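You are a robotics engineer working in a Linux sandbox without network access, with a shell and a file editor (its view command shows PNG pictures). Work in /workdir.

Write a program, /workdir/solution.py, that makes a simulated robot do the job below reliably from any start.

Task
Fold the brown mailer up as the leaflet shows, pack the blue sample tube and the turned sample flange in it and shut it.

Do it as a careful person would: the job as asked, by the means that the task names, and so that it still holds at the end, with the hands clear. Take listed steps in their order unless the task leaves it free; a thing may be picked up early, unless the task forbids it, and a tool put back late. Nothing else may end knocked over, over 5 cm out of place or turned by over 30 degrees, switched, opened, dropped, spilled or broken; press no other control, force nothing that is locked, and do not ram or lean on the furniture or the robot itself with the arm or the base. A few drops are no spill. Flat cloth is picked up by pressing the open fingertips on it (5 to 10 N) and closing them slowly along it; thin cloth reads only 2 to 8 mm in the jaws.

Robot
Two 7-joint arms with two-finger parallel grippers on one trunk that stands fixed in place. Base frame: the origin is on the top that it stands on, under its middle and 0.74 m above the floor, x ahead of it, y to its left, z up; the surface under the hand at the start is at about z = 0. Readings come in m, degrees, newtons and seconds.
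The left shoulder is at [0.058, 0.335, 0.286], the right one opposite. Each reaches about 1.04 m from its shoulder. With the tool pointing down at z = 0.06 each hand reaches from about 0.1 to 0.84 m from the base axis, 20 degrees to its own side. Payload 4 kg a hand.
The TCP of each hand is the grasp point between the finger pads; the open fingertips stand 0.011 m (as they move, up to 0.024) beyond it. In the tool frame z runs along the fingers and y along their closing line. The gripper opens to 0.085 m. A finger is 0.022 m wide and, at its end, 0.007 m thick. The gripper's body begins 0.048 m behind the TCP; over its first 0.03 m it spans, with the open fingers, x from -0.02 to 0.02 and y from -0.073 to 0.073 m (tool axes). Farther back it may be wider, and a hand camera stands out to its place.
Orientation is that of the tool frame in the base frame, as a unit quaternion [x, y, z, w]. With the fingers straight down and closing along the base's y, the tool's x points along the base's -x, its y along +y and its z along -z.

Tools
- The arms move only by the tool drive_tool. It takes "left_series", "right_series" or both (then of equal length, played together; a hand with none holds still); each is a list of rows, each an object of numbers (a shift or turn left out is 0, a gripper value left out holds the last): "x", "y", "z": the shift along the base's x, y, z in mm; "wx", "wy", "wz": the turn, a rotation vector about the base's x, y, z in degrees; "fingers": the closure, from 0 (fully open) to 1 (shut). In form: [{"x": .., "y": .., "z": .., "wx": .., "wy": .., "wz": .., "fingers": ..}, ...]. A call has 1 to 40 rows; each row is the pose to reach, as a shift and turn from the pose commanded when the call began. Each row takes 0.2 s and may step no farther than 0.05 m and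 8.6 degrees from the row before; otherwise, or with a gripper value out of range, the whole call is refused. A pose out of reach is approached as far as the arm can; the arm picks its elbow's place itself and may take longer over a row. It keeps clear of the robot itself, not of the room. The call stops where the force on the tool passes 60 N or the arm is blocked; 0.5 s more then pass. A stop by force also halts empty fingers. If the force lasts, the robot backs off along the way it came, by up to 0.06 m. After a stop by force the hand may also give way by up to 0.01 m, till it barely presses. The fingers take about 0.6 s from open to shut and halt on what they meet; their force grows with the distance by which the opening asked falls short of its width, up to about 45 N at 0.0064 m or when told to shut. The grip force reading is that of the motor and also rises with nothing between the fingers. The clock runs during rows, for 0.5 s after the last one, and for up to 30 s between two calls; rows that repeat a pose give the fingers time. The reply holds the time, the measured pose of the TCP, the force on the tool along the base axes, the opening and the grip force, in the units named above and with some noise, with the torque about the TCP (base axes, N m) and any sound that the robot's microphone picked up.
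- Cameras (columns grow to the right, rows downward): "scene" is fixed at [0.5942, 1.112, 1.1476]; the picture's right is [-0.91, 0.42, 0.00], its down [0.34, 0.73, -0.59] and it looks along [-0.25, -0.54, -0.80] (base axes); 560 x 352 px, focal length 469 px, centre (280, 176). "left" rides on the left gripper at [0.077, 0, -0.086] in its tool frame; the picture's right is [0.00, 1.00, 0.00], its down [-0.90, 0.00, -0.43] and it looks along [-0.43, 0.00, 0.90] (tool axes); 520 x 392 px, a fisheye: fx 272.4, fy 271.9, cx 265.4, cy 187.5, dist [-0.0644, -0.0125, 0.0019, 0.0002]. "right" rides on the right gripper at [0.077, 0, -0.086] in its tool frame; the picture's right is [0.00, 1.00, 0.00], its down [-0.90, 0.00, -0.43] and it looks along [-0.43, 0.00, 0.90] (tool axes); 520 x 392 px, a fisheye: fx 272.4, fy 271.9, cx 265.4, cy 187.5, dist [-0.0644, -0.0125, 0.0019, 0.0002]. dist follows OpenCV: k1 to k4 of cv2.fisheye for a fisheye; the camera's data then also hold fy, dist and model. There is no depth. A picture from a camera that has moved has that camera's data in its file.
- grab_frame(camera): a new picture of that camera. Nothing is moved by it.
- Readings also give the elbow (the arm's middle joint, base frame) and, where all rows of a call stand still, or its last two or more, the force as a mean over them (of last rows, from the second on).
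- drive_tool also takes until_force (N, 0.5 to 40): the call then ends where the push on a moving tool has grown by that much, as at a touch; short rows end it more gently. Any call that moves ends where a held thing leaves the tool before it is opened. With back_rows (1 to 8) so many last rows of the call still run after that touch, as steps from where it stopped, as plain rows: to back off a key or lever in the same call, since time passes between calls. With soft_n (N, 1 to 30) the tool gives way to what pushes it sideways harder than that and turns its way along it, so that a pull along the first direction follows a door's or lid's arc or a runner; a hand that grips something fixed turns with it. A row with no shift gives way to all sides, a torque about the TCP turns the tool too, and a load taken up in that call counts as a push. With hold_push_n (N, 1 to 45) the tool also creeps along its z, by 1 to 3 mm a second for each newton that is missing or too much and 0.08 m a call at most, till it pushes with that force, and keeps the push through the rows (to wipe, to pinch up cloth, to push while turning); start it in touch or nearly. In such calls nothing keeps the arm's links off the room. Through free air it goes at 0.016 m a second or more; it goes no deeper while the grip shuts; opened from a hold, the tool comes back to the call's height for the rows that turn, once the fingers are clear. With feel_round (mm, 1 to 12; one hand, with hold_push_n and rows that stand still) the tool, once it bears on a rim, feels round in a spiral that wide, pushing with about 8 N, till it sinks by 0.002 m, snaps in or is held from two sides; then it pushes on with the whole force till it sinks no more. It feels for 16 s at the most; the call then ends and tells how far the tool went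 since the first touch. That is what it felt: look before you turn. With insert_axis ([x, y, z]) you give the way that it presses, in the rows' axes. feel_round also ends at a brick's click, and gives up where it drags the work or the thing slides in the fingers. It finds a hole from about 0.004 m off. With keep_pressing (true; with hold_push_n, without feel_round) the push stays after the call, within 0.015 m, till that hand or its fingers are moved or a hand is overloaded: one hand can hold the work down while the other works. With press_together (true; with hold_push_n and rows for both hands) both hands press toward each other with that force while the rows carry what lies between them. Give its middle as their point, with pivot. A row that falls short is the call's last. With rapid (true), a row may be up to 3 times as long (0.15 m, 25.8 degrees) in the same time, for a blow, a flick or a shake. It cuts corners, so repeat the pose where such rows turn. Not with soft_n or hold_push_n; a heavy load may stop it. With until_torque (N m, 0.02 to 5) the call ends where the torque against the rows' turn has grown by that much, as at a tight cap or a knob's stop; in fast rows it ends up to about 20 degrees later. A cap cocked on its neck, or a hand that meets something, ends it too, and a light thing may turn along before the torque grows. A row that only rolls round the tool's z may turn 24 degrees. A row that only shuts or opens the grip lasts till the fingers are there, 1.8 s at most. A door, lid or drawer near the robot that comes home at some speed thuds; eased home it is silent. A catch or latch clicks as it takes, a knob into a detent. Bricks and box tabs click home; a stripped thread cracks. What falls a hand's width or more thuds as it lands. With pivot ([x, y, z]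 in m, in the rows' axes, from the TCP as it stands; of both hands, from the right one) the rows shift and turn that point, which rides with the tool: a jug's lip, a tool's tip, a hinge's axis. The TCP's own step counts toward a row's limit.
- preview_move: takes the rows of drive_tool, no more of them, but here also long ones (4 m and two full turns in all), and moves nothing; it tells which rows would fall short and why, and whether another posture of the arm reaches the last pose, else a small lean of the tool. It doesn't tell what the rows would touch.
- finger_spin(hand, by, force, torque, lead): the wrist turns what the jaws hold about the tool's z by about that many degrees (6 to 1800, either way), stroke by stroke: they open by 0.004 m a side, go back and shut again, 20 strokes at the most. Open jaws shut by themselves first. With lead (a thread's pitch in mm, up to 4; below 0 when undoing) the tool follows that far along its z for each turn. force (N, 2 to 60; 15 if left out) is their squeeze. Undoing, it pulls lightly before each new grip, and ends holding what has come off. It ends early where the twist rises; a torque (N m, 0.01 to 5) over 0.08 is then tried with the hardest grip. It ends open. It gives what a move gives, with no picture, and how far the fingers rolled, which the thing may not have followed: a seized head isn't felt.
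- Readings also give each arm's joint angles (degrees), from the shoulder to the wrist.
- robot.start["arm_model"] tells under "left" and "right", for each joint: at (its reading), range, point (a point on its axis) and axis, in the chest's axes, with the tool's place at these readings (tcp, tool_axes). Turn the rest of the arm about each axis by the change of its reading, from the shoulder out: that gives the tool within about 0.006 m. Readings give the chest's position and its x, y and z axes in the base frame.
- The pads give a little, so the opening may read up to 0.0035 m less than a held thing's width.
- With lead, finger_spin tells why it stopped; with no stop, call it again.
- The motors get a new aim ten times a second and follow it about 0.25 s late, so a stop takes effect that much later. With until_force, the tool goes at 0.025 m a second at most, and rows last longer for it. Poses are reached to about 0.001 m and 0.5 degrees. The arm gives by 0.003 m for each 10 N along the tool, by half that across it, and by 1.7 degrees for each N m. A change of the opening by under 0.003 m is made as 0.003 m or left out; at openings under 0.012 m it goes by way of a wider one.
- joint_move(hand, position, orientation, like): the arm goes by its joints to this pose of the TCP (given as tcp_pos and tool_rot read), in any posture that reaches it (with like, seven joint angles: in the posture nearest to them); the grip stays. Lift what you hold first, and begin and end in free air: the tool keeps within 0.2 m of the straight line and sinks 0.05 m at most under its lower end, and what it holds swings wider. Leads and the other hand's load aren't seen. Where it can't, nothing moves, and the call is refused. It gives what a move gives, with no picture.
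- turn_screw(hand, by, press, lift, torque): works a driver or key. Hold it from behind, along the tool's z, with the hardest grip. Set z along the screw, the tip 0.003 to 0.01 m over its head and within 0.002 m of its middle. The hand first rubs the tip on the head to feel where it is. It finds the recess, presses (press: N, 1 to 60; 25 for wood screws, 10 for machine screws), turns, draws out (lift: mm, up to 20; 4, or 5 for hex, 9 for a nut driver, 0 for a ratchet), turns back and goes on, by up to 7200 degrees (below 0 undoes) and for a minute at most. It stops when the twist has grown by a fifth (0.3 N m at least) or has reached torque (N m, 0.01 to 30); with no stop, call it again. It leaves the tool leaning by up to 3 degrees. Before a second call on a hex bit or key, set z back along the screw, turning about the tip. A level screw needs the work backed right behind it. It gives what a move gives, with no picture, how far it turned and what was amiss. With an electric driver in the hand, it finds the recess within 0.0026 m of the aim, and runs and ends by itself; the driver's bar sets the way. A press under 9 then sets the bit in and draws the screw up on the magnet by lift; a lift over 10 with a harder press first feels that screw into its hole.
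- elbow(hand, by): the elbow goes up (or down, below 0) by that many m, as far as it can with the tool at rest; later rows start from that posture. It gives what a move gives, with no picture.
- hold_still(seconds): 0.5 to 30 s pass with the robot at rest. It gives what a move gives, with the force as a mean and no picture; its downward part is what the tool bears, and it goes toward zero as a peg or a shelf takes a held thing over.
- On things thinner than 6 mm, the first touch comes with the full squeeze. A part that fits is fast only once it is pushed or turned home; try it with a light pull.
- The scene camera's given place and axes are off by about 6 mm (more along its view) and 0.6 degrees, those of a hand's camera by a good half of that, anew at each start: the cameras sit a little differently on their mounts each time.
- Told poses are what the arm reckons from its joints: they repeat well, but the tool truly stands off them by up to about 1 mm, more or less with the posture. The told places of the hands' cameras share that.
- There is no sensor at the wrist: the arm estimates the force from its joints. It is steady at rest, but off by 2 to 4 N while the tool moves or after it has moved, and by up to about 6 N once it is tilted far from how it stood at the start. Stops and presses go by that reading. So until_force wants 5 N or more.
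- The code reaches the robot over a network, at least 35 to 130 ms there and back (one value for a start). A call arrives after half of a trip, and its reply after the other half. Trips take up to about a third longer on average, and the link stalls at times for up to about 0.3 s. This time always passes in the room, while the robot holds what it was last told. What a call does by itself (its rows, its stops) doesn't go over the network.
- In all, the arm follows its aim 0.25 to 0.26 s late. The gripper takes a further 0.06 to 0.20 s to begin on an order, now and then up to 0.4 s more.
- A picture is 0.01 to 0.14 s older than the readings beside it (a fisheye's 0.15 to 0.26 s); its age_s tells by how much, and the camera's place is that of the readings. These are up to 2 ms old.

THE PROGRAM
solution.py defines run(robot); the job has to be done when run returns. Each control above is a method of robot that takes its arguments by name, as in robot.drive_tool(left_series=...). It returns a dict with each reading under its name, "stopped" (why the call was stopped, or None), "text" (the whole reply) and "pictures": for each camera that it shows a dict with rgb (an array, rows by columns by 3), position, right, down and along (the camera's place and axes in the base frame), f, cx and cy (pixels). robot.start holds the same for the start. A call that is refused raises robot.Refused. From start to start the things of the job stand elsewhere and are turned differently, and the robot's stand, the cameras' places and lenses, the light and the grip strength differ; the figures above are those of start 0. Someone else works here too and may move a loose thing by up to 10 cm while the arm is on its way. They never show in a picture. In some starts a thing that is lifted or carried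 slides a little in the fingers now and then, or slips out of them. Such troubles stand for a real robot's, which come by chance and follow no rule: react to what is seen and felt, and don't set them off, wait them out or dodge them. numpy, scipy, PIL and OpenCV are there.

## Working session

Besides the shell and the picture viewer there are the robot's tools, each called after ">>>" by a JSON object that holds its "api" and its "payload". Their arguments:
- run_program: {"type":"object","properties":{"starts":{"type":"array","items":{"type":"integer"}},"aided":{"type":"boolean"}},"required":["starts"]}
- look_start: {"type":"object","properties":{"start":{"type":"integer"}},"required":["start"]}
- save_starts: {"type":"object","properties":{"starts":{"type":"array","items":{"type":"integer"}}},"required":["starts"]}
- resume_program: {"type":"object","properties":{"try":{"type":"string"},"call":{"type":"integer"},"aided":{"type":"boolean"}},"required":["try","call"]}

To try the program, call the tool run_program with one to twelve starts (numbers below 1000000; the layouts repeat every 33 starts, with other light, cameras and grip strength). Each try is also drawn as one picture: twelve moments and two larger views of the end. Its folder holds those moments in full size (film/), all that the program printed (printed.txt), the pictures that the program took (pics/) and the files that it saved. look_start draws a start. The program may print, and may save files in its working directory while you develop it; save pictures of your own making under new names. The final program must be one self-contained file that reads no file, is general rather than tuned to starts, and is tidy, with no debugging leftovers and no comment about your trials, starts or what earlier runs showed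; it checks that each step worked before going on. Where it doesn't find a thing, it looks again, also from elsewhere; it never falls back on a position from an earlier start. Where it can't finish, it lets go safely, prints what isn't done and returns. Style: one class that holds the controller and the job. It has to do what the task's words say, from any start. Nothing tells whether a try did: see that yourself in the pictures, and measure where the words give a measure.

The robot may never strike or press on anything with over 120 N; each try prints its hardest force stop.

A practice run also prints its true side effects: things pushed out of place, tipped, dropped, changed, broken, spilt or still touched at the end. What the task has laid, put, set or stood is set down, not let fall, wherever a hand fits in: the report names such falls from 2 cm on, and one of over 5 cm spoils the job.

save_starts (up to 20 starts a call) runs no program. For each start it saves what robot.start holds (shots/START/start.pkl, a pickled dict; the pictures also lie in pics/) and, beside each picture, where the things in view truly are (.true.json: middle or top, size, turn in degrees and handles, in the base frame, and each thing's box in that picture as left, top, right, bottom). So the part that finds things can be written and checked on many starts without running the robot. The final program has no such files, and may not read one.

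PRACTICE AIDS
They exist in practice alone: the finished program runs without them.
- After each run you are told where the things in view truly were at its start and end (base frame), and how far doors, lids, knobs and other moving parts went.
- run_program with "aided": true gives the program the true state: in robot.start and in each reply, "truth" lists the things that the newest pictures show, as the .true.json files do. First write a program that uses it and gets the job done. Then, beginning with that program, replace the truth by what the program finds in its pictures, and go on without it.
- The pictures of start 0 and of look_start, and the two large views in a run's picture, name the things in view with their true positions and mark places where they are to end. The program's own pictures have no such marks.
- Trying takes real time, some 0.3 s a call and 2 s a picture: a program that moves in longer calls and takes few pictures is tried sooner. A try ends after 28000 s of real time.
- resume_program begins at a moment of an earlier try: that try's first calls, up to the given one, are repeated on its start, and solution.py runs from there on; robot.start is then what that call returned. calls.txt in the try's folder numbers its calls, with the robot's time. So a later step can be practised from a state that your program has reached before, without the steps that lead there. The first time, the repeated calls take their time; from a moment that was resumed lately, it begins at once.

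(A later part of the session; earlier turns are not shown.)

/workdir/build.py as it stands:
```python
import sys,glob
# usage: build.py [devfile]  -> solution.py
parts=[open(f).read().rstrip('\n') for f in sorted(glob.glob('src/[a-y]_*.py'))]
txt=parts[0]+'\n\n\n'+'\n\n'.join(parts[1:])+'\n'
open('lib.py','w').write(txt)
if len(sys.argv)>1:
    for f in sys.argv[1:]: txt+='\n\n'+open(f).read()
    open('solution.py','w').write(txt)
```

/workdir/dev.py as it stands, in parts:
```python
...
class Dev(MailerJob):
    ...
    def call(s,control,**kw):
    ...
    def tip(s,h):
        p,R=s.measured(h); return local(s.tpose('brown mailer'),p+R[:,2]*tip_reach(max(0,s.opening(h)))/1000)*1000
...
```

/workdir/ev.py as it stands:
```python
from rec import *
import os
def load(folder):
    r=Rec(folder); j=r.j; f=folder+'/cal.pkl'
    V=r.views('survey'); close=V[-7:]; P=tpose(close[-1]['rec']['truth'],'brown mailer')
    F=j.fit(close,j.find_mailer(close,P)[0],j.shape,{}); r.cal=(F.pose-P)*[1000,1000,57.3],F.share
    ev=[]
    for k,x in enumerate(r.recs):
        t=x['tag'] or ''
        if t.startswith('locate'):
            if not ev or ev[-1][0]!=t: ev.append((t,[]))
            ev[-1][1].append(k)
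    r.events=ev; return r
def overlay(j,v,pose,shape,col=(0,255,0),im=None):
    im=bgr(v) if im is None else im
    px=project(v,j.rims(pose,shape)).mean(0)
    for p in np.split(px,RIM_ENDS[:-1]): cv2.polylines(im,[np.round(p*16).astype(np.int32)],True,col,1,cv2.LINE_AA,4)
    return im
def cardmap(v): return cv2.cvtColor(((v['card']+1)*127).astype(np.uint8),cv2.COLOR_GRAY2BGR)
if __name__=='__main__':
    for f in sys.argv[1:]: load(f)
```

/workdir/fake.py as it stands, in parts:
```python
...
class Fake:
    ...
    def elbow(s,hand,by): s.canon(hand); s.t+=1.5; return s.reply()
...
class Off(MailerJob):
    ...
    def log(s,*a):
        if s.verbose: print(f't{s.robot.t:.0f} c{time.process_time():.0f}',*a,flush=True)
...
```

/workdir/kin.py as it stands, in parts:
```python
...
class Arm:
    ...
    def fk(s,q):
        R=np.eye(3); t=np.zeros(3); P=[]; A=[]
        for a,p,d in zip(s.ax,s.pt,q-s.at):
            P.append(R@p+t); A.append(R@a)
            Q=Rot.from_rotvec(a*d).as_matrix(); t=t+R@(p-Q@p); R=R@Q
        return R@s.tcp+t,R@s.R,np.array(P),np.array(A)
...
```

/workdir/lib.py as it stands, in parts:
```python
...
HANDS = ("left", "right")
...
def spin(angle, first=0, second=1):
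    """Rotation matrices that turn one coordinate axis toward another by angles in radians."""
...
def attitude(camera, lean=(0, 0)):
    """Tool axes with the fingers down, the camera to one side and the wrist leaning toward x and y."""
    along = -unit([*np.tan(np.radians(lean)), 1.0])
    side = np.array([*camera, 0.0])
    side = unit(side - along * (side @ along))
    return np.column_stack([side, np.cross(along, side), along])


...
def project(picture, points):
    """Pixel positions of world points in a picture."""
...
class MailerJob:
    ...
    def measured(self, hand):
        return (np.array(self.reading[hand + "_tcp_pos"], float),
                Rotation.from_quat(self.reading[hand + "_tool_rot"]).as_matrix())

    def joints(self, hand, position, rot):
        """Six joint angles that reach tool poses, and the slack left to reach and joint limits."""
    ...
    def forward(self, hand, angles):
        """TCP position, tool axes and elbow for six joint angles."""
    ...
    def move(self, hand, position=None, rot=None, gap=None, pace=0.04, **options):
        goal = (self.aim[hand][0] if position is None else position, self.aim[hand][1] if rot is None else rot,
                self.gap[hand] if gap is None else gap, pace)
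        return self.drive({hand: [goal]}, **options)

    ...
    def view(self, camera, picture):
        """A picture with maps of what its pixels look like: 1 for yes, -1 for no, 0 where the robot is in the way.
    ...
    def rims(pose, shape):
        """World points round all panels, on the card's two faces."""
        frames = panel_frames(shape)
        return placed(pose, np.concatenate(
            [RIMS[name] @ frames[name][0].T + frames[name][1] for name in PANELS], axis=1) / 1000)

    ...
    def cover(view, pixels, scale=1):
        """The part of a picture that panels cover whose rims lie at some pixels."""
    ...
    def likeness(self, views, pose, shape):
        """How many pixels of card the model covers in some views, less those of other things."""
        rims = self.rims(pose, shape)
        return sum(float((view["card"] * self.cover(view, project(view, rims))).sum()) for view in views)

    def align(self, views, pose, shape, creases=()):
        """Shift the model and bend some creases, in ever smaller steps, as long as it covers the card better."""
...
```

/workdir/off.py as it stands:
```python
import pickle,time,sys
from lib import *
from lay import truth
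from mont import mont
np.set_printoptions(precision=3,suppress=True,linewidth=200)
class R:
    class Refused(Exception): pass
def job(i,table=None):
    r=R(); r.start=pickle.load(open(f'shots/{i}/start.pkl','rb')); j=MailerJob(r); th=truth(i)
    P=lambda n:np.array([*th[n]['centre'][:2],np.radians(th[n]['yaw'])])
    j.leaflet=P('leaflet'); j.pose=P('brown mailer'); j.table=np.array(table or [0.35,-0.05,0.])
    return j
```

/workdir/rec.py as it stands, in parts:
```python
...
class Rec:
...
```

```bash
cd /workdir; export OMP_NUM_THREADS=1; cat > t24.py <<'E'
from ev import *
for s in sys.argv[1:]:
    r=load(f'runs/065_start{s}'); j=r.j; rows=[]; ims=[]
    for k,x in enumerate(r.recs):
        if x['tag']!='glance': continue
        V=[r.view(k)]; p0=x['pose']; T=x['shape']
        pose,_,score=j.align(V,p0,T); l0=j.likeness(V,p0,T); cov=j.cover(V[0],project(V[0],j.rims(p0,T))); n=float((cov*V[0]['seen']).sum())
        sh=np.linalg.norm((pose-p0)*[1,1,.15])*1000
        rows.append((k+1,sh,score-l0,l0,n))
        if sh>12 and len(ims)<2: ims.append(np.hstack([overlay(j,V[0],pose,T,(0,0,255),overlay(j,V[0],p0,T)),cardmap(V[0])]))
    print(s,len(rows),[tuple(int(v) for v in x) for x in rows if x[1]>7])
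    if ims: cv2.imwrite(f'/tmp/gl{s}.png',np.vstack(ims[:1]))
E
python t24.py 23 10 13 31 28 1 17
```

```text
23 26 [(100, 83, 11667, 28843, 29692), (106, 87, 13893, 29025, 29608), (112, 86, 11277, 28781, 29376), (118, 87, 14032, 28825, 29567), (124, 86, 12478, 28537, 29534)]
10 45 [(118, 13, 846, 21355, 23882), (128, 9, 706, 22117, 23775), (138, 7, 663, 21110, 22883), (148, 7, 726, 20890, 22815)]
13 40 []
31 38 [(32, 9, 2430, 10187, 11498), (80, 7, 1388, 19590, 20651), (92, 9, 380, 23520, 25569)]
28 39 [(85, 8, 695, 23178, 25810), (107, 9, 1265, 11625, 13086), (117, 9, 1132, 11049, 12757)]
1 40 [(104, 8, 854, 21775, 24305), (122, 9, 971, 11437, 12890)]
17 6 []
```

View /tmp/gl23.png

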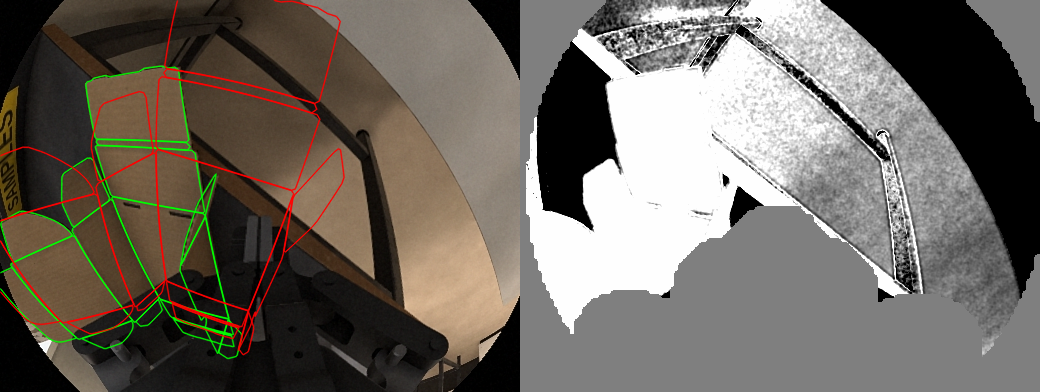

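```bash
cd /workdir; grep -v '^[0-9]* t[0-9]*       k' runs/065_start10/steps.txt | cut -c1-200 | sed -n 1,200p | grep -n -A14 'BACK EAR-' | head -40; grep -A4 -E '^(50[5-9]|53[5-7]) ' runs/065_start10/log.txt | cut -c1-170 | head -60; ls runs/065_start10/film
```

```text
35:456 t768 BACK EAR- right [0.342 0.34  1.575] slack 0.024 k -162,129,52 hold 35,-5,3 -48,-84,-26 13,22,-97
36-491 t831   at 0,0,0 be-=83 | err 0,-1,0  sh0.96 v95-98
37-491 t831 SIDE WALL- right [0.343 0.34  1.575] slack 0.019 k -258,-2,30 hold 45,-5,3 97,0,-26 -26,0,-97
38-509 t856    !! stopped in row 3 (right hand): the arm was blocked (upper arm on something outside); the commanded pose is now the measured one
39-509 t856 TROUBLE the right hand was stopped in a fold stopped in row 3 (right hand): the arm was blocked (upper arm on something outside); the commanded pose is now the measured one
40-510 t858    !! stopped in row 3 (right hand): the arm was blocked (upper arm on something outside); the commanded pose is now the measured one
41-520 t872   at -3,0,0 f=83 i-=17 | err 0,-1,0  sh0.97 v101-104
42-520 t872 SIDE WALL- right [0.344 0.34  1.57 ] slack 0.023 k -258,-2,30 hold 45,-5,3 97,0,-26 -26,0,-97
43-537 t894    !! stopped in row 3 (right hand): the arm was blocked (upper arm on something outside); the commanded pose is now the measured one
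44-537 t894 TROUBLE the right hand was stopped in a fold stopped in row 3 (right hand): the arm was blocked (upper arm on something outside); the commanded pose is now the measured one
45-538 t895    !! stopped in row 3 (right hand): the arm was blocked (upper arm on something outside); the commanded pose is now the measured one
46-549 t916   at 2,1,0  | err 0,-1,0  sh0.95 v107-110
47-549 t916 SIDE WALL- right [0.344 0.34  1.569] slack 0.024 k -225,-2,73 hold 45,-5,3 97,0,-26 -26,0,-97
48-581 t971   at -3,1,0 o-=45 | err 0,-2,0  sh0.96 v113-116
49-581 t971 INNER WALL- right [0.345 0.337 1.567] slack 0.028 k -242,-2,122 hold 102,38,31 0,-100,-4 0,4,-100
505 drive_tool t852.1 [('right_series', 3)] stop=None
    l tip 45,-4,5 z-25,-1,-97 F2,1,25 op47.3 ff7 q-26,35,1,132,-36,24,-29
    r tip -221,-3,44 z17,0,-99 F-5,-2,2 op0.0 ff18 q55,41,1,97,-11,35,-45
    [0.342 0.340 0.002 90.0 t0] f=84 b=72 lid=-25 fe-=86 fe+=86 be-=83 be+=82 o-=-0 t-=15 i-=30 o+=0 t+=-0 i+=-0
506 drive_tool t853.1 [('right_series', 2)] stop=None
    l tip 45,-4,5 z-25,-1,-97 F2,1,25 op47.3 ff6 q-26,35,1,132,-36,24,-29
    r tip -211,-4,52 z17,0,-99 F-5,0,6 op0.0 ff18 q56,41,2,95,-11,37,-46
    [0.342 0.340 0.002 90.0 t0] f=84 b=72 lid=-25 fe-=86 fe+=86 be-=83 be+=82 o-=-0 t-=13 i-=44 o+=0 t+=-0 i+=-0
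507 drive_tool t854.2 [('right_series', 3)] stop=None
    l tip 45,-4,5 z-25,-1,-97 F2,1,25 op47.3 ff6 q-26,35,1,132,-37,24,-29
    r tip -230,-4,72 z34,0,-94 F1,0,-3 op0.0 ff18 q42,35,-10,107,-18,24,-33
    [0.342 0.340 0.002 90.0 t0] f=84 b=72 lid=-25 fe-=86 fe+=86 be-=83 be+=82 o-=0 t-=0 i-=17 o+=0 t+=-0 i+=-0
508 drive_tool t855.4 [('right_series', 3)] stop=None
    l tip 45,-4,5 z-25,-1,-97 F2,1,25 op47.3 ff7 q-26,35,1,132,-37,24,-29
    r tip -222,-3,72 z61,0,-79 F1,0,0 op58.0 ff0 q11,46,-43,119,-23,-2,-14
    [0.342 0.340 0.002 90.0 t0] f=84 b=72 lid=-25 fe-=86 fe+=86 be-=83 be+=82 o-=0 t-=0 i-=17 o+=0 t+=-0 i+=-0
509 drive_tool t856.4 [('right_series', 3)] stop=stopped in row 3 (right hand): the arm was blocked (upper arm on something outside); the commanded pose is now the measur
    l tip 46,-6,6 z-25,-1,-97 F0,-3,-2 op50.4 ff0 q-26,35,1,132,-36,24,-29
    r tip -218,-6,70 z62,-1,-79 F2,0,0 op58.5 ff0 q12,47,-43,119,-22,-3,-13
    [0.341 0.340 0.002 90.0 t0] f=83 b=72 lid=-25 fe-=86 fe+=86 be-=83 be+=82 o-=-0 t-=0 i-=17 o+=0 t+=-0 i+=-0
510 drive_tool t857.5 [('right_series', 6)] stop=stopped in row 3 (right hand): the arm was blocked (upper arm on something outside); the commanded pose is now the measur
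--
535 drive_tool t892.2 [('right_series', 3)] stop=None
    l tip 45,-6,4 z-25,-1,-97 F0,2,23 op47.9 ff7 q-21,35,7,131,-42,26,-24
    r tip -234,-2,72 z34,0,-94 F1,0,-1 op0.0 ff16 q40,35,-12,107,-15,24,-36
    [0.343 0.340 0.002 90.0 t0] f=83 b=72 lid=-25 fe-=86 fe+=86 be-=83 be+=82 o-=0 t-=1 i-=18 o+=0 t+=-0 i+=-0
536 drive_tool t893.4 [('right_series', 3)] stop=None
    l tip 45,-6,4 z-25,-1,-97 F0,2,23 op47.9 ff6 q-21,35,7,131,-42,26,-24
    r tip -226,-2,73 z61,0,-79 F0,0,1 op58.0 ff0 q11,46,-43,119,-19,-1,-18
    [0.343 0.340 0.002 90.0 t0] f=83 b=72 lid=-25 fe-=86 fe+=86 be-=83 be+=82 o-=0 t-=1 i-=18 o+=0 t+=-0 i+=-0
537 drive_tool t894.4 [('right_series', 3)] stop=stopped in row 3 (right hand): the arm was blocked (upper arm on something outside); the commanded pose is now the measur
    l tip 45,-6,5 z-25,-1,-97 F0,0,3 op44.8 ff0 q-21,35,7,131,-42,27,-24
    r tip -223,-4,70 z61,-1,-79 F1,0,1 op58.0 ff0 q11,47,-43,119,-18,-3,-18
    [0.343 0.340 0.002 90.0 t0] f=83 b=72 lid=-25 fe-=86 fe+=86 be-=83 be+=82 o-=0 t-=1 i-=18 o+=0 t+=-0 i+=-0
538 drive_tool t895.4 [('right_series', 6)] stop=stopped in row 3 (right hand): the arm was blocked (upper arm on something outside); the commanded pose is now the measur
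00_0s.png
01_49s.png
02_155s.png
03_242s.png
04_351s.png
05_566s.png
06_652s.png
07_831s.png
08_972s.png
09_1152s.png
10_1331s.png
11_1399s.png
```

```bash
cd /workdir; export OMP_NUM_THREADS=1; cat t22.py | head -30; cat kin.py | head -40; cat > t25.py <<'E'
import re,sys,glob,numpy as np
for f in sys.argv[1:]:
    steps=[(int(l.split()[0]),' '.join(l.split()[2:5])) for l in open(f+'/steps.txt') if re.match(r'\d+ t\d+ ([A-Z]{3}|lead|transfer|push|rub)',l)]
    n=0; ev=[]; last={}
    for l in open(f+'/log.txt'):
        m=re.match(r'(\d+) (\w+)',l)
        if m: n=int(m.group(1)); kind=m.group(2); continue
        m=re.match(r'\s+([lr]) tip (\S+) .* q(\S+)',l)
        if m:
            q=np.array(m.group(3).split(','),float); tip=np.array(m.group(2).split(','),float)
            if abs(q[2])>22 or q[5]<10:
                st=[s for c,s in steps if c<n][-1:] ; key=(m.group(1),st[0] if st else '')
                if key not in last: last[key]=[n,0,99,0]
                e=last[key]; e[1]=max(e[1],abs(q[2])); e[2]=min(e[2],q[5]); e[3]+=1
    print(f,'; '.join(f"{k[0]} {k[1][:16]}@{v[0]} q3={v[1]:.0f} q6={v[2]:.0f} n{v[3]}" for k,v in last.items() if v[3]>2 or v[2]<10))
E
python t25.py runs/065_start*
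```

```text
from fake import *
import re,glob
def states(folder):
    i=int(folder.split('start')[1])%33; F=Fake(i); j=MailerJob(F); q={}; gap={}; n=0
    for line in open(folder+'/log.txt'):
        if line[0].isdigit(): n=int(line.split()[0])
        m=re.match(r' +([lr]) tip.* op([-\d.]+) .* q(\S+)',line)
        if m: h=HANDS[m[1]=='r']; q[h]=np.radians([float(x) for x in m[3].split(',')]); gap[h]=max(0,min(85,float(m[2])))
        elif line.startswith('    [') and len(q)==2:
            B={}
            for h in HANDS:
                x,Q,P,A=F.arm[h].fk(q[h]); B[h]=j.arm_balls(h,x,Q,P[3],gap[h])
            (a,ra),(b,rb)=B.values(); D=np.linalg.norm(a[:,None]-b,axis=-1)-ra[:,None]-rb; k=np.unravel_index(D.argmin(),D.shape)
            yield n,D.min(),tuple(map(int,k))
if __name__=='__main__':
  for f in sorted(glob.glob('runs/058_*')+glob.glob('runs/065_*')):
    S=sorted(states(f),key=lambda s:s[1]); out=[]; seen=[]
    for n,d,k in S:
        if all(abs(n-m)>25 for m in seen) and len(seen)<4: seen.append(n); out.append(f'{n}:{d*1000:.0f}{k}')
    print(f[5:],' '.join(out).replace(', ',','))
import numpy as np
from scipy.spatial.transform import Rotation as Rot
class Arm:
    def __init__(s,model,chest):
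        s.at=np.radians(model['at']); s.lim=np.radians(model['range'])
        s.pt=np.array(model['point'])+chest; s.ax=np.array(model['axis']); s.ax/=np.linalg.norm(s.ax,axis=1)[:,None]
        s.tcp=np.array(model['tcp'])+chest; s.R=Rot.from_matrix(np.array(model['tool_axes']).T).as_matrix()
    def fk(s,q):
        R=np.eye(3); t=np.zeros(3); P=[]; A=[]
        for a,p,d in zip(s.ax,s.pt,q-s.at):
            P.append(R@p+t); A.append(R@a)
            Q=Rot.from_rotvec(a*d).as_matrix(); t=t+R@(p-Q@p); R=R@Q
        return R@s.tcp+t,R@s.R,np.array(P),np.array(A)
    def ik(s,p,R,q,it=100):
        q=np.array(q,float)
        for _ in range(it):
            x,Q,P,A=s.fk(q)
            e=np.r_[p-x,0.3*Rot.from_matrix(R@Q.T).as_rotvec()]
            J=np.r_[np.cross(A,x-P).T,0.3*A.T]
            Ji=J.T@np.linalg.inv(J@J.T+1e-4*np.eye(6))
            g=np.zeros(7); g[2]=-q[2]*0.3
            d=Ji@e+(np.eye(7)-Ji@J)@g
            q+=d*min(1,0.3/np.abs(d).max()); q[6]=(q[6]+np.pi)%(2*np.pi)-np.pi
            if np.abs(d).max()<1e-4: break
        return q,np.linalg.norm(e)
runs/065_start1 r @2 q3=45 q6=79 n3; r lead [ 0.32@169 q3=28 q6=73 n4; r FRONT EAR+ left@292 q3=40 q6=74 n21; l FRONT EAR+ left@299 q3=40 q6=45 n3; l lead [ 0.41@357 q3=42 q6=40 n6; r BACK EAR- right@423 q3=27 q6=48 n5; r SIDE WALL- right@456 q3=43 q6=2 n4; l SIDE WALL- right@470 q3=45 q6=58 n4; l INNER WALL- righ@481 q3=67 q6=36 n41; r INNER WALL- righ@496 q3=34 q6=49 n20; l SIDE WALL+ left@556 q3=31 q6=40 n8; l INNER WALL+ left@584 q3=33 q6=41 n4; l WING+ left [@631 q3=25 q6=65 n3; l WING- right [@679 q3=36 q6=46 n21; l TUCK FLAP left@715 q3=31 q6=53 n4
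runs/065_start10 l transfer tube le@40 q3=29 q6=64 n6; l FRONT WALL left@90 q3=30 q6=24 n3; l TROUBLE the left@136 q3=40 q6=42 n3; l FRONT EAR- right@388 q3=53 q6=41 n4; r BACK EAR+ left@423 q3=42 q6=56 n3; r BACK EAR- right@473 q3=34 q6=45 n7; r SIDE WALL- right@508 q3=43 q6=-3 n10; r TROUBLE the righ@510 q3=62 q6=-2 n5; r INNER WALL- righ@589 q3=48 q6=7 n71; l INNER WALL- righ@628 q3=51 q6=45 n7; r lead [0.427 0.25@641 q3=42 q6=27 n3; l lead [0.427 0.25@651 q3=36 q6=45 n3
runs/065_start13 r @3 q3=52 q6=82 n5; l @8 q3=68 q6=77 n3; l transfer tube le@34 q3=36 q6=28 n5; r lead [ 0.324@172 q3=37 q6=68 n3; r BACK WALL left@209 q3=27 q6=40 n3; l BACK WALL left@215 q3=36 q6=4 n6; l FRONT EAR+ left@282 q3=29 q6=38 n8; r BACK EAR+ left@354 q3=38 q6=35 n3; r SIDE WALL- right@435 q3=34 q6=36 n10; l SIDE WALL+ left@552 q3=42 q6=-1 n4; l INNER WALL+ left@583 q3=42 q6=10 n14; r WING+ left [@645 q3=56 q6=62 n3; r lead [ 0.266@722 q3=44 q6=25 n6; r TUCK FLAP left@739 q3=32 q6=63 n3; r transfer flange @799 q3=65 q6=35 n7; l transfer flange @802 q3=112 q6=39 n30; r TROUBLE the flan@900 q3=33 q6=67 n3
runs/065_start17 l @1 q3=36 q6=70 n3; r @3 q3=57 q6=38 n7; r push right 0,304@35 q3=26 q6=69 n3
runs/065_start23 l push right 204,-@35 q3=34 q6=89 n4; r push right 204,-@68 q3=39 q6=38 n3; l BACK WALL left@285 q3=98 q6=-82 n27; r TROUBLE the mail@376 q3=37 q6=54 n6
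runs/065_start28 l transfer tube le@32 q3=34 q6=41 n5; r lead [ 0.272@123 q3=64 q6=76 n4; r BACK WALL right@179 q3=32 q6=13 n3; r BACK EAR- right@334 q3=42 q6=-10 n4; r SIDE WALL- right@377 q3=40 q6=-8 n5; l TROUBLE the righ@389 q3=48 q6=53 n3; r INNER WALL- righ@407 q3=39 q6=1 n15; l INNER WALL- righ@443 q3=60 q6=67 n3; l SIDE WALL+ left@478 q3=42 q6=42 n14; r INNER WALL+ left@516 q3=29 q6=28 n3; l INNER WALL+ left@557 q3=44 q6=40 n3; r TUCK FLAP left@648 q3=54 q6=-13 n3
runs/065_start31 l push left -204,-@37 q3=39 q6=44 n3; r FRONT WALL left@70 q3=26 q6=52 n26; l lead [ 0.27@175 q3=45 q6=34 n5; r FRONT EAR- right@300 q3=24 q6=52 n4; l WING+ left [@636 q3=40 q6=78 n3; r TROUBLE the left@649 q3=30 q6=30 n3; l lead [ 0.25@655 q3=55 q6=70 n3; l TROUBLE the left@737 q3=51 q6=77 n3
```

```bash
cd /workdir; export OMP_NUM_THREADS=1; cat fake.py; cat > t26.py <<'E'
from fake import *
import re,glob
Rot=Rotation
D=[]
for f in sorted(glob.glob('runs/065_*')):
    i=int(f.split('start')[1])%33; F=Fake(i); q={}; rows={}
    for line in open(f+'/log.txt'):
        if line[0].isdigit():
            n=int(line.split()[0]); rows={k[0]:int(v) for k,v in re.findall(r"'(\w+)_series', (\d+)",line)}; ok='stop=None' in line
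            if 'drive_tool' not in line: q={}
        m=re.match(r' +([lr]) tip.* op([-\d.]+) .* q(\S+)',line)
        if m:
            new=np.radians([float(x) for x in m[3].split(',')])
            if m[1] in q and ok and 0<rows.get(m[1],0)<=8: D.append((F.arm[HANDS[m[1]=='r']],q[m[1]],new,rows[m[1]],f,n))
            q[m[1]]=new
def integ(arm,q0,q1,W,n=12):
    x0,Q0,_,_=arm.fk(q0); x1,Q1,_,_=arm.fk(q1); rv=Rot.from_matrix(Q1@Q0.T).as_rotvec(); q=q0.copy()
    for s in list(np.linspace(0,1,n+1)[1:])+[1,1]:
        x,Q,P,A=arm.fk(q); e=np.r_[x0+(x1-x0)*s-x,Rot.from_matrix(Rot.from_rotvec(rv*s).as_matrix()@Q0@Q.T).as_rotvec()]
        J=np.r_[np.cross(A,x-P).T,A.T]; q=q+W*(J.T@np.linalg.solve(J*W@J.T+1e-7*np.eye(6),e))
    return q
big=[d for d in D if abs(d[2][2]-d[1][2])>np.radians(6)]; off=[d for d in D if abs(d[1][2])>0.4 and np.abs(d[2]-d[1]).max()<0.05]
print(len(D),len(big),len(off),'drift when still (deg/call toward 0):',np.mean([np.degrees(d[1][2]-d[2][2])*np.sign(d[1][2]) for d in off]))
for W in ([1]*7,[1,1,1,1,2,2,2],[2,2,2,2,1,1,1]):
    E=np.array([[np.degrees(d[2][2]-d[1][2]),np.degrees(integ(d[0],d[1],d[2],np.array(W,float))[2]-d[1][2])] for d in big[::2]])
    print(W,'median err',np.median(np.abs(E[:,0]-E[:,1])).round(1),'p90',np.percentile(np.abs(E[:,0]-E[:,1]),90).round(1),'slope',(E[:,0]@E[:,1]/(E[:,1]@E[:,1])).round(2))
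E
python t26.py
```

```text
"""kinematic stand-in for offline planning tests"""
from off import *
from kin import Arm
class Fake:
    class Refused(Exception): pass
    def __init__(s,i):
        s.start=pickle.load(open(f'shots/{i}/start.pkl','rb')); st=s.start
        s.arm={h:Arm(st['arm_model'][h],np.array(st['chest position'])) for h in HANDS}
        s.q={h:np.radians(st[h+'_joint angles']) for h in HANDS}
        s.cmd={h:(np.array(st[h+'_tcp_pos']),Rotation.from_quat(st[h+'_tool_rot']).as_matrix()) for h in HANDS}
        s.gap={h:85. for h in HANDS}; s.t=0; s.width=0; s.worst=0; s.job=None; s.warn=[]
    def ik(s,h,p,R,n=3):
        a=s.arm[h]; q=s.q[h]
        for _ in range(n):
            x,Q,P,A=a.fk(q); e=np.r_[p-x,Rotation.from_matrix(R@Q.T).as_rotvec()]; J=np.r_[np.cross(A,x-P).T,A.T]
            q=q+J.T@np.linalg.solve(J@J.T+1e-6*np.eye(6),e)
        over=np.maximum(q-a.lim[:,1],a.lim[:,0]-q)
        if over.max()>0: s.warn.append((round(s.t),h,int(over.argmax())+1,round(np.degrees(over.max()))))
        s.q[h]=q
    def reply(s):
        r={'clock':s.t,'stopped':None,'text':''}
        for h in HANDS:
            p,R=s.cmd[h]; deep=max(0,0.002+0.011*abs(R[2,0])-(p+R[:,2]*tip_reach(s.gap[h])/1000)[2])
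            r[h+'_tcp_pos']=p+max(deep-0.005,0)*UP; r[h+'_tool_rot']=Rotation.from_matrix(R).as_quat(); r[h+'_wrist_force']=[0,0,3000*deep]
            r[h+'_opening']=max(s.gap[h],s.width)/1000; r[h+'_finger_force']=20.; r[h+'_joint angles']=np.degrees(s.q[h]); r[h+'_elbow']=s.arm[h].fk(s.q[h])[2][3]
        return r
    def drive_tool(s,**kw):
        for h in HANDS:
            rows=kw.get(h+'_series')
            if not rows: continue
            assert 1<=len(rows)<=40; p0,R0=s.cmd[h]
            for r in rows:
                p=p0+np.array([r['x'],r['y'],r['z']])/1000; R=Rotation.from_rotvec([r['wx'],r['wy'],r['wz']],degrees=True).as_matrix()@R0
                assert np.linalg.norm(p-s.cmd[h][0])<=0.05 and Rotation.from_matrix(R@s.cmd[h][1].T).magnitude()<=np.radians(8.6)
                s.ik(h,p,R,2); s.cmd[h]=(p,R); s.gap[h]=85*(1-r['fingers'])
            n=len(rows)
        s.t+=0.2*n+0.6; return s.reply()
    def hold_still(s,seconds): s.t+=seconds; return s.reply()
    def canon(s,h):
        a=s.job.joints(h,*s.cmd[h])[0]; side=1 if h=='left' else -1
        s.q[h]=np.array([-side*a[0],a[1],0,a[2],side*a[3],a[4],side*a[5]]); s.ik(h,*s.cmd[h])
    def elbow(s,hand,by): s.canon(hand); s.t+=1.5; return s.reply()
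    def joint_move(s,hand,position,orientation,like): s.canon(hand); s.t+=6; return s.reply()
class Off(MailerJob):
    verbose=True
    def log(s,*a):
        if s.verbose: print(f't{s.robot.t:.0f} c{time.process_time():.0f}',*a,flush=True)
    def survey(s): pass
    def grab(s,c):
        if c=='scene': return None
        p,R=s.aim[c]; return {'axes':R@s.eye[c][1],'camera':c}
    def glance(s,h): pass
    def locate(s,creases=()):
        V=[]
        for _ in range(2 if creases else 1): V+=s.look(placed(s.pose,card_points(s.shape,20,False)),V)
        if not V: s.log('NO VIEW')
    def refind(s,name,near,views=()): s.items.setdefault(name,near)
    def check_load(s,*a): pass
    def feel_edge(s,*a): pass
    def bear_on(s,hand,key,*force): s.move(hand,tool_pose(s.pose,key)[0])
    def opening(s,h): return max(3,s.gap[h])
    def back_off(s): s.log('BACK OFF'); super().back_off()
    def perform(s,f,w,k,h): s.log(f.name,w,'slack %.3f'%s.fold_slack(f,s.pose[None])[0][0]); s.clicks+=2; super().perform(f,w,k,h)
    def push(s,h,k,i,w,t): s.log('push' if i is not None else 'rub',h,np.round(k.tip),w[-1]); super().push(h,k,i,w,t); s.pose=s.pose+s.random.normal(size=3)*[0.001,0.001,0.003]*len(w)*1.2
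    def lead(s,w): s.log('lead',w[-1]); super().lead(w)
    def transfer(s,n,h,k,a,t): s.log('set',n,h,k.rot[:,2],t,'in' if s.in_mailer(t) else '',L(local(s.pose,t*[1,1,0])*1000),round(np.degrees(wrap(t[2]-s.pose[2])))); return super().transfer(n,h,k,a,t)
L=lambda v:','.join(str(int(x)) for x in np.round(v))
def make(i,table=None):
    import json
    table=table or json.load(open('tables.json'))[str(i)]
    r=Fake(i); j=Off(r); r.job=j; th=truth(i)
    P=lambda n:np.array([*th[n]['centre'][:2],np.radians(th[n]['yaw'])])
    j.leaflet=P('leaflet'); j.pose=P('brown mailer'); j.table=np.array(table)
    j.clutter=np.maximum(np.linalg.norm(TABLE_CELLS-[0.19,0.56,0],axis=-1)-0.04,0)
    j.items={k:P(n) for k,n in (('tube','blue sample tube'),('flange','turned sample flange')) if n in th}
    j.items.setdefault('tube',composed(j.table,np.array([-0.1,0.42,1.]))); j.items.setdefault('flange',composed(j.table,np.array([-0.25,-0.3,1.])))
    for h in HANDS: j.straighten(h)
    return j
if __name__=='__main__':
    import resource
    for i in map(int,sys.argv[1:]):
        j=make(i); t0=time.process_time(); print('=====',i)
        try: j.work(); out='OK'
        except Failed as e: out='FAILED '+str(e)
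        print('RESULT',i,out,'t%.0f cpu%.0f'%(j.robot.t,time.process_time()-t0),'rss',resource.getrusage(0).ru_maxrss//1000,j.robot.warn[:3],flush=True)
2291 254 88 drift when still (deg/call toward 0): 0.07954545454545472
[1, 1, 1, 1, 1, 1, 1] median err 0.4 p90 4.1 slope 0.94
[1, 1, 1, 1, 2, 2, 2] median err 3.4 p90 9.0 slope 1.08
[2, 2, 2, 2, 1, 1, 1] median err 3.3 p90 10.3 slope 0.72
```

```bash
cd /workdir; grep -v '^[0-9]* t[0-9]*       k' runs/065_start31/steps.txt | cut -c1-200 | grep -A7 'WING+' | head -12; awk '/^[0-9]/{n=$1} n>=628 && n<=650' runs/065_start31/log.txt | grep -v '^    \[' | cut -c1-150 | sed 's/drive_tool//; s/_series//g; s/stop=None//' | paste -sd' ' | sed 's/ \([0-9]\{3\}\) /\n\1 /g' | tr -s ' ' | cut -c1-230
```

```text
615 t1066 WING+ left [ 0.249  0.263 -2.269] slack 0.017 k 163,133,153 hold 0,111,155 -100,0,0 0,-49,-87
621 t1078 TROUBLE no free way for the left hand None
630 t1092   at 0,-1,0  | err 1,0,0  sh0.93 v118-121
630 t1092 WING+ left [ 0.247  0.264 -2.273] slack 0.017 k 163,134,153 hold 0,111,155 -100,0,0 0,-49,-87
641 t1114 TROUBLE the left hand does not get where it is sent None
654 t1135   at -166,-182,-16  | err 2,2,0  sh0.97 v123-126
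654 t1135 lead [ 0.25   0.222 -2.269]
670 t1165   at -1,-1,0  | err 0,0,0  sh0.97 v128-130
670 t1165 WING+ left [ 0.25   0.223 -2.273] slack 0.015 k 161,126,160 hold 0,97,160 -100,0,0 0,-38,-92
681 t1190 TROUBLE the left hand does not get where it is sent None
693 t1209   at -106,-96,1  | err 0,0,0  sh0.92 v132-135
693 t1209 lead [ 0.25   0.264 -2.269]
628 t1092.4 [('right', 20)] r tip 184,102,231 z-34,3,-94 F1,-1,1 op85.2 ff0 q82,7,6,115,14,41,5
631 t1096.1 [('right', 10)] r tip 1,142,212 z0,-49,-87 F1,-2,1 op70.4 ff0 q49,42,11,67,-37,80,19
633 t1099.4 [('right', 2)] r tip 2,115,156 z0,-49,-87 F1,-3,1 op70.4 ff0 q52,45,11,73,-40,71,22
634 t1100.2 [('right', 1)] r tip 2,115,156 z0,-49,-87 F1,-3,1 op70.4 ff0 q52,45,11,73,-40,71,22
635 t1102.2 [('right', 7)] r tip 0,111,155 z1,-49,-87 F2,-2,1 op2.8 ff35 q52,44,11,72,-39,72,21
636 t1107.1 [('left', 13)] l tip 139,-61,212 z-5,-52,-85 F0,0,1 op0.0 ff32 q22,14,-40,120,0,80,61 r tip 0,111,155 z1,-49,-87 F1,-2,0 op2.8 ff35 q52,44,11,72,-39,72,21
637 elbow t1108.0 [] r tip 0,111,155 z1,-49,-87 F1,-2,1 op2.8 ff35 q52,44,11,72,-39,72,21
638 t1111.8 [('left', 12)] l tip 149,118,154 z-53,-39,-75 F1,-1,2 op0.0 ff32 q66,40,-8,92,19,89,54 r tip 0,111,155 z1,-49,-87 F1,-2,1 op2.8 ff35 q52,44,11,72,-39,72,21
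639 t1112.5 [('left', 1)] l tip 148,117,154 z-53,-39,-75 F1,-1,2 op0.0 ff32 q66,40,-8,92,19,89,54 r tip 0,111,155 z1,-49,-87 F1,-2,2 op2.8 ff35 q52,44,11,72,-39,72,21
640 t1113.3 [('left', 1)] l tip 148,117,154 z-53,-39,-75 F1,-1,2 op0.0 ff32 q66,40,-8,92,19,89,54 r tip 0,111,155 z1,-49,-87 F1,-2,1 op2.8 ff35 q52,44,11,72,-39,72,21
641 t1114.1 [('left', 1)] l tip 148,117,154 z-53,-39,-75 F1,-1,2 op0.0 ff33 q66,40,-8,92,19,89,54 r tip 0,110,155 z1,-49,-87 F1,-2,2 op2.8 ff34 q52,44,11,72,-39,72,21
642 t1114.8 [('left', 4)] l tip 148,117,154 z-53,-39,-75 F1,-1,2 op0.0 ff32 q66,40,-8,92,19,89,54
643 t1115.8 [('right', 1)] r tip 0,111,155 z1,-49,-87 F2,-2,0 op28.0 ff0 q52,44,11,72,-39,72,21
644 t1117.3 [('right', 4)] r tip -1,140,208 z1,-49,-87 F2,-2,-1 op28.0 ff0 q49,42,12,67,-37,80,19
645 t1123.8 [('left', 20)] l tip 42,185,157 z33,6,-94 F2,-1,2 op85.2 ff0 q-6,14,10,125,-14,60,56
646 elbow t1124.7 [] 
647 t1125.6 [('left', 2)] l tip 68,217,203 z33,7,-94 F0,-1,3 op85.2 ff0 q-1,7,7,122,-14,67,46
649 t1129.2 [('right', 14)] r tip 172,344,256 z-31,-48,-82 F1,0,0 op85.2 ff0 q78,12,30,114,-50,38,-68
```

```bash
cd /workdir; export OMP_NUM_THREADS=1; cat > t27.py <<'E'
from rec import *
import re
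out=[];dur=[]
for f in sorted(glob.glob('runs/065_*')):
    r=Rec(f); j=r.j; kinds={}; T={}
    for l in open(f+'/log.txt'):
        m=re.match(r'(\d+) (\w+) t([\d.]+)',l)
        if m: kinds[int(m[1])]=m[2]; T[int(m[1])]=float(m[3])
    dur+=[T[n]-T[n-1] for n in kinds if kinds[n]=='elbow' and n-1 in T]
    print(f,sum(k=='elbow' for k in kinds.values()),sum(k=='joint_move' for k in kinds.values()),len(kinds),end=' | ')
    for x in r.recs:
        h=x['camera']
        if h!='scene' and kinds.get(x['call']-1)=='elbow':
            j.reading=x['reading']; a=j.joints(h,*j.measured(h))[0]; d=j.forward(h,a)[2]-j.reading[h+'_elbow']
            out.append((np.linalg.norm(d)*1000,j.reading[h+'_joint angles'][2]))
out=np.array(out); print(); print(len(out),np.percentile(out[:,0],[10,50,90,100]).round(),np.percentile(abs(out[:,1]),[10,50,90,100]).round(1),np.percentile(dur,[10,50,90,100]))
# sign check of the 7-joint model
def fk(j,h,q):
    side=1 if h=='left' else -1; u,f,t=j.links[h]
    for sw in (1,-1):
        A=spin(-side*q[0])@spin(q[1],2,0); B=A@spin(sw*side*q[2])@spin(q[3],2,0); C=B@spin(side*q[4])@spin(q[5],2,0)@spin(side*q[6])
        print(h,sw,np.round((j.shoulder[h]+u*A[:,2]+f*B[:,2]+t*C[:,2]-j.measured(h)[0])*1000),end='; ')
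for x in r.recs[:60:20]:
    j.reading=x['reading']
    for h in HANDS: fk(j,h,np.radians(j.reading[h+'_joint angles']))
    print()
E
python t27.py; grep -h -m3 -A3 'elbow' runs/065_start1/calls.txt | head -5 | cut -c1-200
```

```text
runs/065_start1 51 0 684 | runs/065_start10 61 2 699 | runs/065_start13 80 3 793 | runs/065_start17 15 0 105 | runs/065_start23 22 1 333 | runs/065_start28 44 3 665 | runs/065_start31 44 2 606 | 
243 [ 23.  46.  59. 309.] [  8.7  19.2  30.7 100.7] [0.9 1.2 1.7 3.7]
left 1 [-4. -1.  2.]; left -1 [  99. -272.   13.]; right 1 [ 1. -0. -1.]; right -1 [ 16. -15.  -0.]; 
left 1 [ 2.  1. -0.]; left -1 [ -7. 105.  16.]; right 1 [-1. -2.  0.]; right -1 [-104.  101.    1.]; 
left 1 [ 0.  1. -0.]; left -1 [-12.  39.  -4.]; right 1 [ 2.  3. -1.]; right -1 [ 205. -140.   37.]; 
4 6.4 s elbow
5 6.5 s grab_frame
6 10.8 s drive_tool
7 11.7 s elbow
8 11.7 s grab_frame
```

```bash
cd /workdir; for f in runs/065_start* runs/058_start*; do python - $f <<'E'
import re,sys
L=open(sys.argv[1]+'/log.txt').read().split('\n'); heads=[i for i,l in enumerate(L) if re.match(r'\d',l)]
for a,b,c in zip(heads,heads[1:],heads[2:]):
    if 'joint_move' in L[b]:
        pa=[x for x in heads if x<b][-2]
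        q=lambda i:[ (l.split()[0],l.split()[-1]) for l in L[i+1:i+3] if re.match(r' +[lr] tip',l)]
        print(sys.argv[1][5:],L[b].split()[0],'dt %.1f'%(float(L[b].split()[2][1:])-float(L[a].split()[2][1:])),q(pa),q(a),'->',L[c].split()[1],re.findall(r'\d+\)',L[c]),q(c))
E
done | cut -c1-210 | head -24; grep -rl joint_move runs/*/printed.txt 2>/dev/null | head -3
```

```text
065_start10 413 dt 3.2 [('l', 'q-20,-8,53,132,-24,71,-101')] [] -> drive_tool ['6)'] [('r', 'q52,25,-6,95,-29,33,-161')]
065_start10 632 dt 3.2 [('l', 'q-21,-8,51,132,-25,71,-102')] [] -> drive_tool ['6)'] [('r', 'q83,31,42,63,-34,78,-46')]
065_start13 6 dt 3.0 [('r', 'q26,11,52,100,-18,105,1')] [] -> drive_tool ['6)'] [('l', 'q-37,-1,26,104,0,77,-147')]
065_start13 21 dt 4.2 [] [('l', 'q-82,2,68,107,6,104,-3')] -> drive_tool ['12)'] [('r', 'q41,39,-41,63,0,85,17')]
065_start13 647 dt 3.1 [('r', 'q-14,7,-34,108,8,83,127')] [('r', 'q10,3,-56,128,33,62,146')] -> drive_tool ['2)'] [('r', 'q41,8,-18,136,41,48,140')]
065_start23 328 dt 10.6 [('l', 'q10,74,-98,70,-129,-82,128')] [] -> drive_tool ['8)'] [('r', 'q-12,26,10,92,-16,93,-1')]
065_start28 128 dt 3.8 [('r', 'q68,17,64,79,-15,93,17')] [] -> drive_tool ['8)'] [('l', 'q-31,20,-3,128,-2,47,-2')]
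065_start28 446 dt 3.5 [('l', 'q-17,10,60,135,-39,67,-83')] [] -> drive_tool ['17)'] [('r', 'q84,32,39,89,-58,48,-145')]
065_start28 764 dt 3.4 [('r', 'q82,46,0,95,-35,47,-60')] [('l', 'q6,5,58,99,-5,78,-50')] -> drive_tool ['15)'] [('r', 'q78,36,4,88,14,36,-1')]
065_start31 26 dt 3.2 [('l', 'q-55,10,60,100,-20,107,-121')] [] -> drive_tool ['13)'] [('r', 'q54,35,-38,49,18,81,70')]
065_start31 749 dt 3.2 [('l', 'q-2,-7,51,116,-16,96,-36')] [] -> drive_tool ['20)'] [('r', 'q75,42,27,70,-44,96,-81')]
058_start0 468 dt 3.2 [('l', 'q-14,35,-28,104,35,57,47')] [('l', 'q0,-4,-50,130,35,61,82')] -> drive_tool ['13)'] [('l', 'q24,-8,33,125,1,74,73')]
058_start0 472 dt 4.1 [('l', 'q24,-8,33,125,1,74,73')] [('l', 'q6,0,76,132,-33,67,83')] -> drive_tool ['17)'] [('r', 'q50,64,6,37,-19,73,56')]
058_start0 601 dt 3.2 [('l', 'q-28,-7,54,112,-20,93,-101')] [] -> drive_tool ['13)'] [('r', 'q41,40,-30,75,2,46,129')]
058_start13 6 dt 3.0 [('r', 'q26,10,52,100,-18,105,1')] [] -> drive_tool ['6)'] [('l', 'q-37,-1,26,103,0,77,-147')]
058_start13 21 dt 3.4 [] [('l', 'q-82,3,68,107,6,104,-2')] -> drive_tool ['12)'] [('r', 'q41,39,-41,63,-1,85,17')]
058_start13 206 dt 3.2 [('l', 'q95,15,66,115,-58,54,-123')] [] -> drive_tool ['8)'] [('r', 'q-3,34,29,78,-23,105,5')]
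058_start31 248 dt 3.0 [('l', 'q5,21,22,123,-10,40,-57')] [('l', 'q-31,-2,52,129,-25,76,-58')] -> drive_tool ['10)'] [('r', 'q56,16,-2,96,-28,41,-40')]
```

```bash
cd /workdir
cat > xj.py <<'E'
def run(robot):
    j=Dev(robot); h='left'
    def show(txt,t0):
        a=j.joints(h,*j.aim[h])[0]; d=j.forward(h,a)[2]-j.reading[h+'_elbow']
        print(txt,'dt%.1f'%(j.reading['clock']-t0),'q',L(j.reading[h+'_joint angles']),'off%.0f'%(np.linalg.norm(d)*1000),'tcp',L((j.measured(h)[0]-j.aim[h][0])*1000),j.reading['stopped'])
    def jm(p,R,swing=0):
        t0=j.reading['clock']; pan,lift,bend,twist,flex,roll=np.degrees(j.joints(h,p,R)[0])
        try: j.call('joint_move',hand=h,position=list(map(float,p)),orientation=list(map(float,Rotation.from_matrix(R).as_quat())),like=list(map(float,(-pan,lift,swing,bend,twist,flex,roll))))
        except Failed as e: print(e); return
        j.aim[h]=(p,R); show('jm',t0)
    def mv(p,R):
        t0=j.reading['clock']; j.move(h,np.array(p),R); show('mv',t0)
    def el(by=.3):
        t0=j.reading['clock']; j.call('elbow',hand=h,by=by); show('el',t0)
    jm(*j.aim[h]); print(j.reading['text'][:300])
    mv([0.33,0.62,0.2],attitude((0,1),(20,0))); el(); el(0.005); jm(*j.aim[h]); jm(*j.aim[h])
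    mv([0.33,0.62,0.06],attitude((1,0),(0,-25))); jm(*j.aim[h]); jm(*j.aim[h],15); jm(*j.aim[h])
    jm(np.array([0.33,0.62,0.25]),attitude((1,0)))
    jm(np.array([0.35,0.3,0.3]),attitude((0,1)))
    jm(np.array([0.33,0.62,0.25]),attitude((0,-1),(20,0)))
    mv([0.35,0.3,0.3],attitude((1,1)/np.sqrt(2)))
E
python build.py dev.py xj.py
```

```text
(no output)
```

>>> {"api": "run_program", "payload": {"starts": [0], "aided": true}}

```text
start 0: the program ran to its end; ended at 44 s after 14 calls; force stops 0; side effects: none; picture: runs/066_start0/film.png
truly, at the start (base frame, m): brown mailer middle [0.229, 0.439, 0.002], turned -116.0 degrees; blue sample tube middle [0.597, 0.599, 0.01], turned 11.0 degrees; brown mailer inside top [0.232, 0.437, 0.003], turned -116.0 degrees; turned sample flange middle [0.094, 0.117, 0.009], turned 5.0 degrees; leaflet middle [0.466, 0.038, 0.133], turned -142.0 degrees; brown mailer left inner wall middle [0.32, 0.622, 0.002], turned to 0.0 degrees (shut 90.0, open 0.0); brown mailer left back ear middle [0.365, 0.512, 0.002], turned to 0.0 degrees (shut 90.0, open 0.0); brown mailer left wall top middle [0.304, 0.591, 0.002], turned to 0.0 degrees (shut 90.0, open 0.0); brown mailer left lid wing middle [0.441, 0.462, 0.002], turned to 0.0 degrees (shut 90.0, open 0.0); brown mailer left outer wall middle [0.289, 0.56, 0.002], turned to -0.0 degrees (shut 90.0, open 0.0); brown mailer right lid wing middle [0.338, 0.255, 0.002], turned to 0.0 degrees (shut 90.0, open 0.0); brown mailer left front ear middle [0.205, 0.592, 0.002], turned to -0.0 degrees (shut 90.0, open 0.0); brown mailer right back ear middle [0.252, 0.286, 0.002], turned to 0.0 degrees (shut 90.0, open 0.0); brown mailer back wall middle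 [0.31, 0.398, 0.002], turned to -0.0 degrees (shut 90.0, open 0.0); brown mailer tuck flap middle [0.466, 0.321, 0.002], turned to -0.0 degrees (shut 90.0, open 0.0); brown mailer lid middle [0.389, 0.359, 0.002], turned to -0.0 degrees (shut 90.0, open 0.0)
truly, at the end (base frame, m): brown mailer middle [0.229, 0.439, 0.002], turned -116.0 degrees; blue sample tube middle [0.597, 0.599, 0.01], turned 11.0 degrees; brown mailer inside top [0.232, 0.437, 0.003], turned -116.0 degrees; turned sample flange middle [0.094, 0.117, 0.009], turned 5.0 degrees; leaflet middle [0.466, 0.038, 0.133], turned -142.0 degrees; brown mailer right lid wing middle [0.338, 0.255, 0.002], turned to 0.0 degrees (shut 90.0, open 0.0); brown mailer lid middle [0.389, 0.359, 0.002], turned to -0.0 degrees (shut 90.0, open 0.0); brown mailer right back ear middle [0.252, 0.286, 0.002], turned to 0.0 degrees (shut 90.0, open 0.0); brown mailer back wall middle [0.31, 0.398, 0.002], turned to -0.0 degrees (shut 90.0, open 0.0); brown mailer tuck flap middle [0.466, 0.321, 0.002], turned to -0.0 degrees (shut 90.0, open 0.0); brown mailer right outer wall middle [0.169, 0.318, 0.002], turned to -0.0 degrees (shut 90.0, open 0.0); brown mailer left lid wing middle [0.441, 0.462, 0.002], turned to 0.0 degrees (shut 90.0, open 0.0); brown mailer right wall top middle [0.153, 0.287, 0.002], turned to 0.0 degrees (shut 90.0, open 0.0); brown mailer left back ear middle [0.365, 0.512, 0.002], turned to 0.0 degrees (shut 90.0, open 0.0); brown mailer right inner wall middle [0.138, 0.256, 0.002], turned to 0.0 degrees (shut 90.0, open 0.0); brown mailer right front ear middle [0.093, 0.366, 0.002], turned to -0.0 degrees (shut 90.0, open 0.0)
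truly, parts that move: brown mailer left inner wall turns from 90 (shut) to 0 (open) degrees: 0 at the start, 0 to 0 on the way, 0 at the end; brown mailer left back ear turns from 90 (shut) to 0 (open) degrees: 0 at the start, 0 to 0 on the way, 0 at the end; brown mailer left wall top turns from 90 (shut) to 0 (open) degrees: 0 at the start, 0 to 0 on the way, 0 at the end; brown mailer left lid wing turns from 90 (shut) to 0 (open) degrees: 0 at the start, 0 to 0 on the way, 0 at the end; brown mailer left outer wall turns from 90 (shut) to 0 (open) degrees: -0 at the start, -0 to -0 on the way, -0 at the end; brown mailer right lid wing turns from 90 (shut) to 0 (open) degrees: 0 at the start, 0 to 0 on the way, 0 at the end; brown mailer left front ear turns from 90 (shut) to 0 (open) degrees: -0 at the start, -0 to -0 on the way, -0 at the end; brown mailer right back ear turns from 90 (shut) to 0 (open) degrees: 0 at the start, 0 to 0 on the way, 0 at the end
jm dt1.6 q -36,24,2,81,-1,75,-142 off2 tcp 0,0,0 None
clock: 1.6
left_tcp_pos: [0.4348, 0.6188, 0.2803]
left_tool_rot: [0.0, 1.0, 0.001, -0.001]
left_wrist_force: [-0.7, -0.9, -0.2]
left_ft_torque: [0.15, -0.09, -0.1]
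left_opening: 0.0853
left_finger_force: 0.0
left_joint angles: [-36.5, 23.7, 1.9, 81.2, -0.7, 75.1, -141.6]
left_elbow: [0.1929, 0.4351,
mv dt2.9 q -47,30,-13,92,18,77,-63 off38 tcp 0,0,0 None
el dt1.0 q -46,30,-13,92,18,77,-63 off37 tcp 0,0,0 None
el dt0.9 q -46,30,-13,92,18,77,-63 off37 tcp 0,0,0 None
jm dt1.5 q -37,29,1,92,12,76,-56 off4 tcp 1,0,0 None
jm dt0.7 q -37,29,1,92,12,76,-56 off4 tcp 1,0,0 None
mv dt2.9 q -19,32,15,132,76,14,-43 off38 tcp 1,0,0 None
jm dt1.4 q -30,32,1,131,80,21,-46 off3 tcp 0,0,0 None
jm dt1.1 q -24,32,9,131,78,17,-44 off19 tcp 0,0,0 None
jm dt1.0 q -29,32,2,131,80,20,-46 off1 tcp 0,0,0 None
jm dt5.5 q -48,15,-1,100,0,65,47 off7 tcp 0,0,0 None
jm dt7.9 q -7,-1,-12,109,0,72,-95 off4 tcp 0,0,0 None
jm dt11.8 q -39,26,-1,87,13,83,124 off9 tcp 0,0,0 None
mv dt4.1 q -2,-1,-7,109,0,72,-51 off4 tcp 0,0,0 None
```

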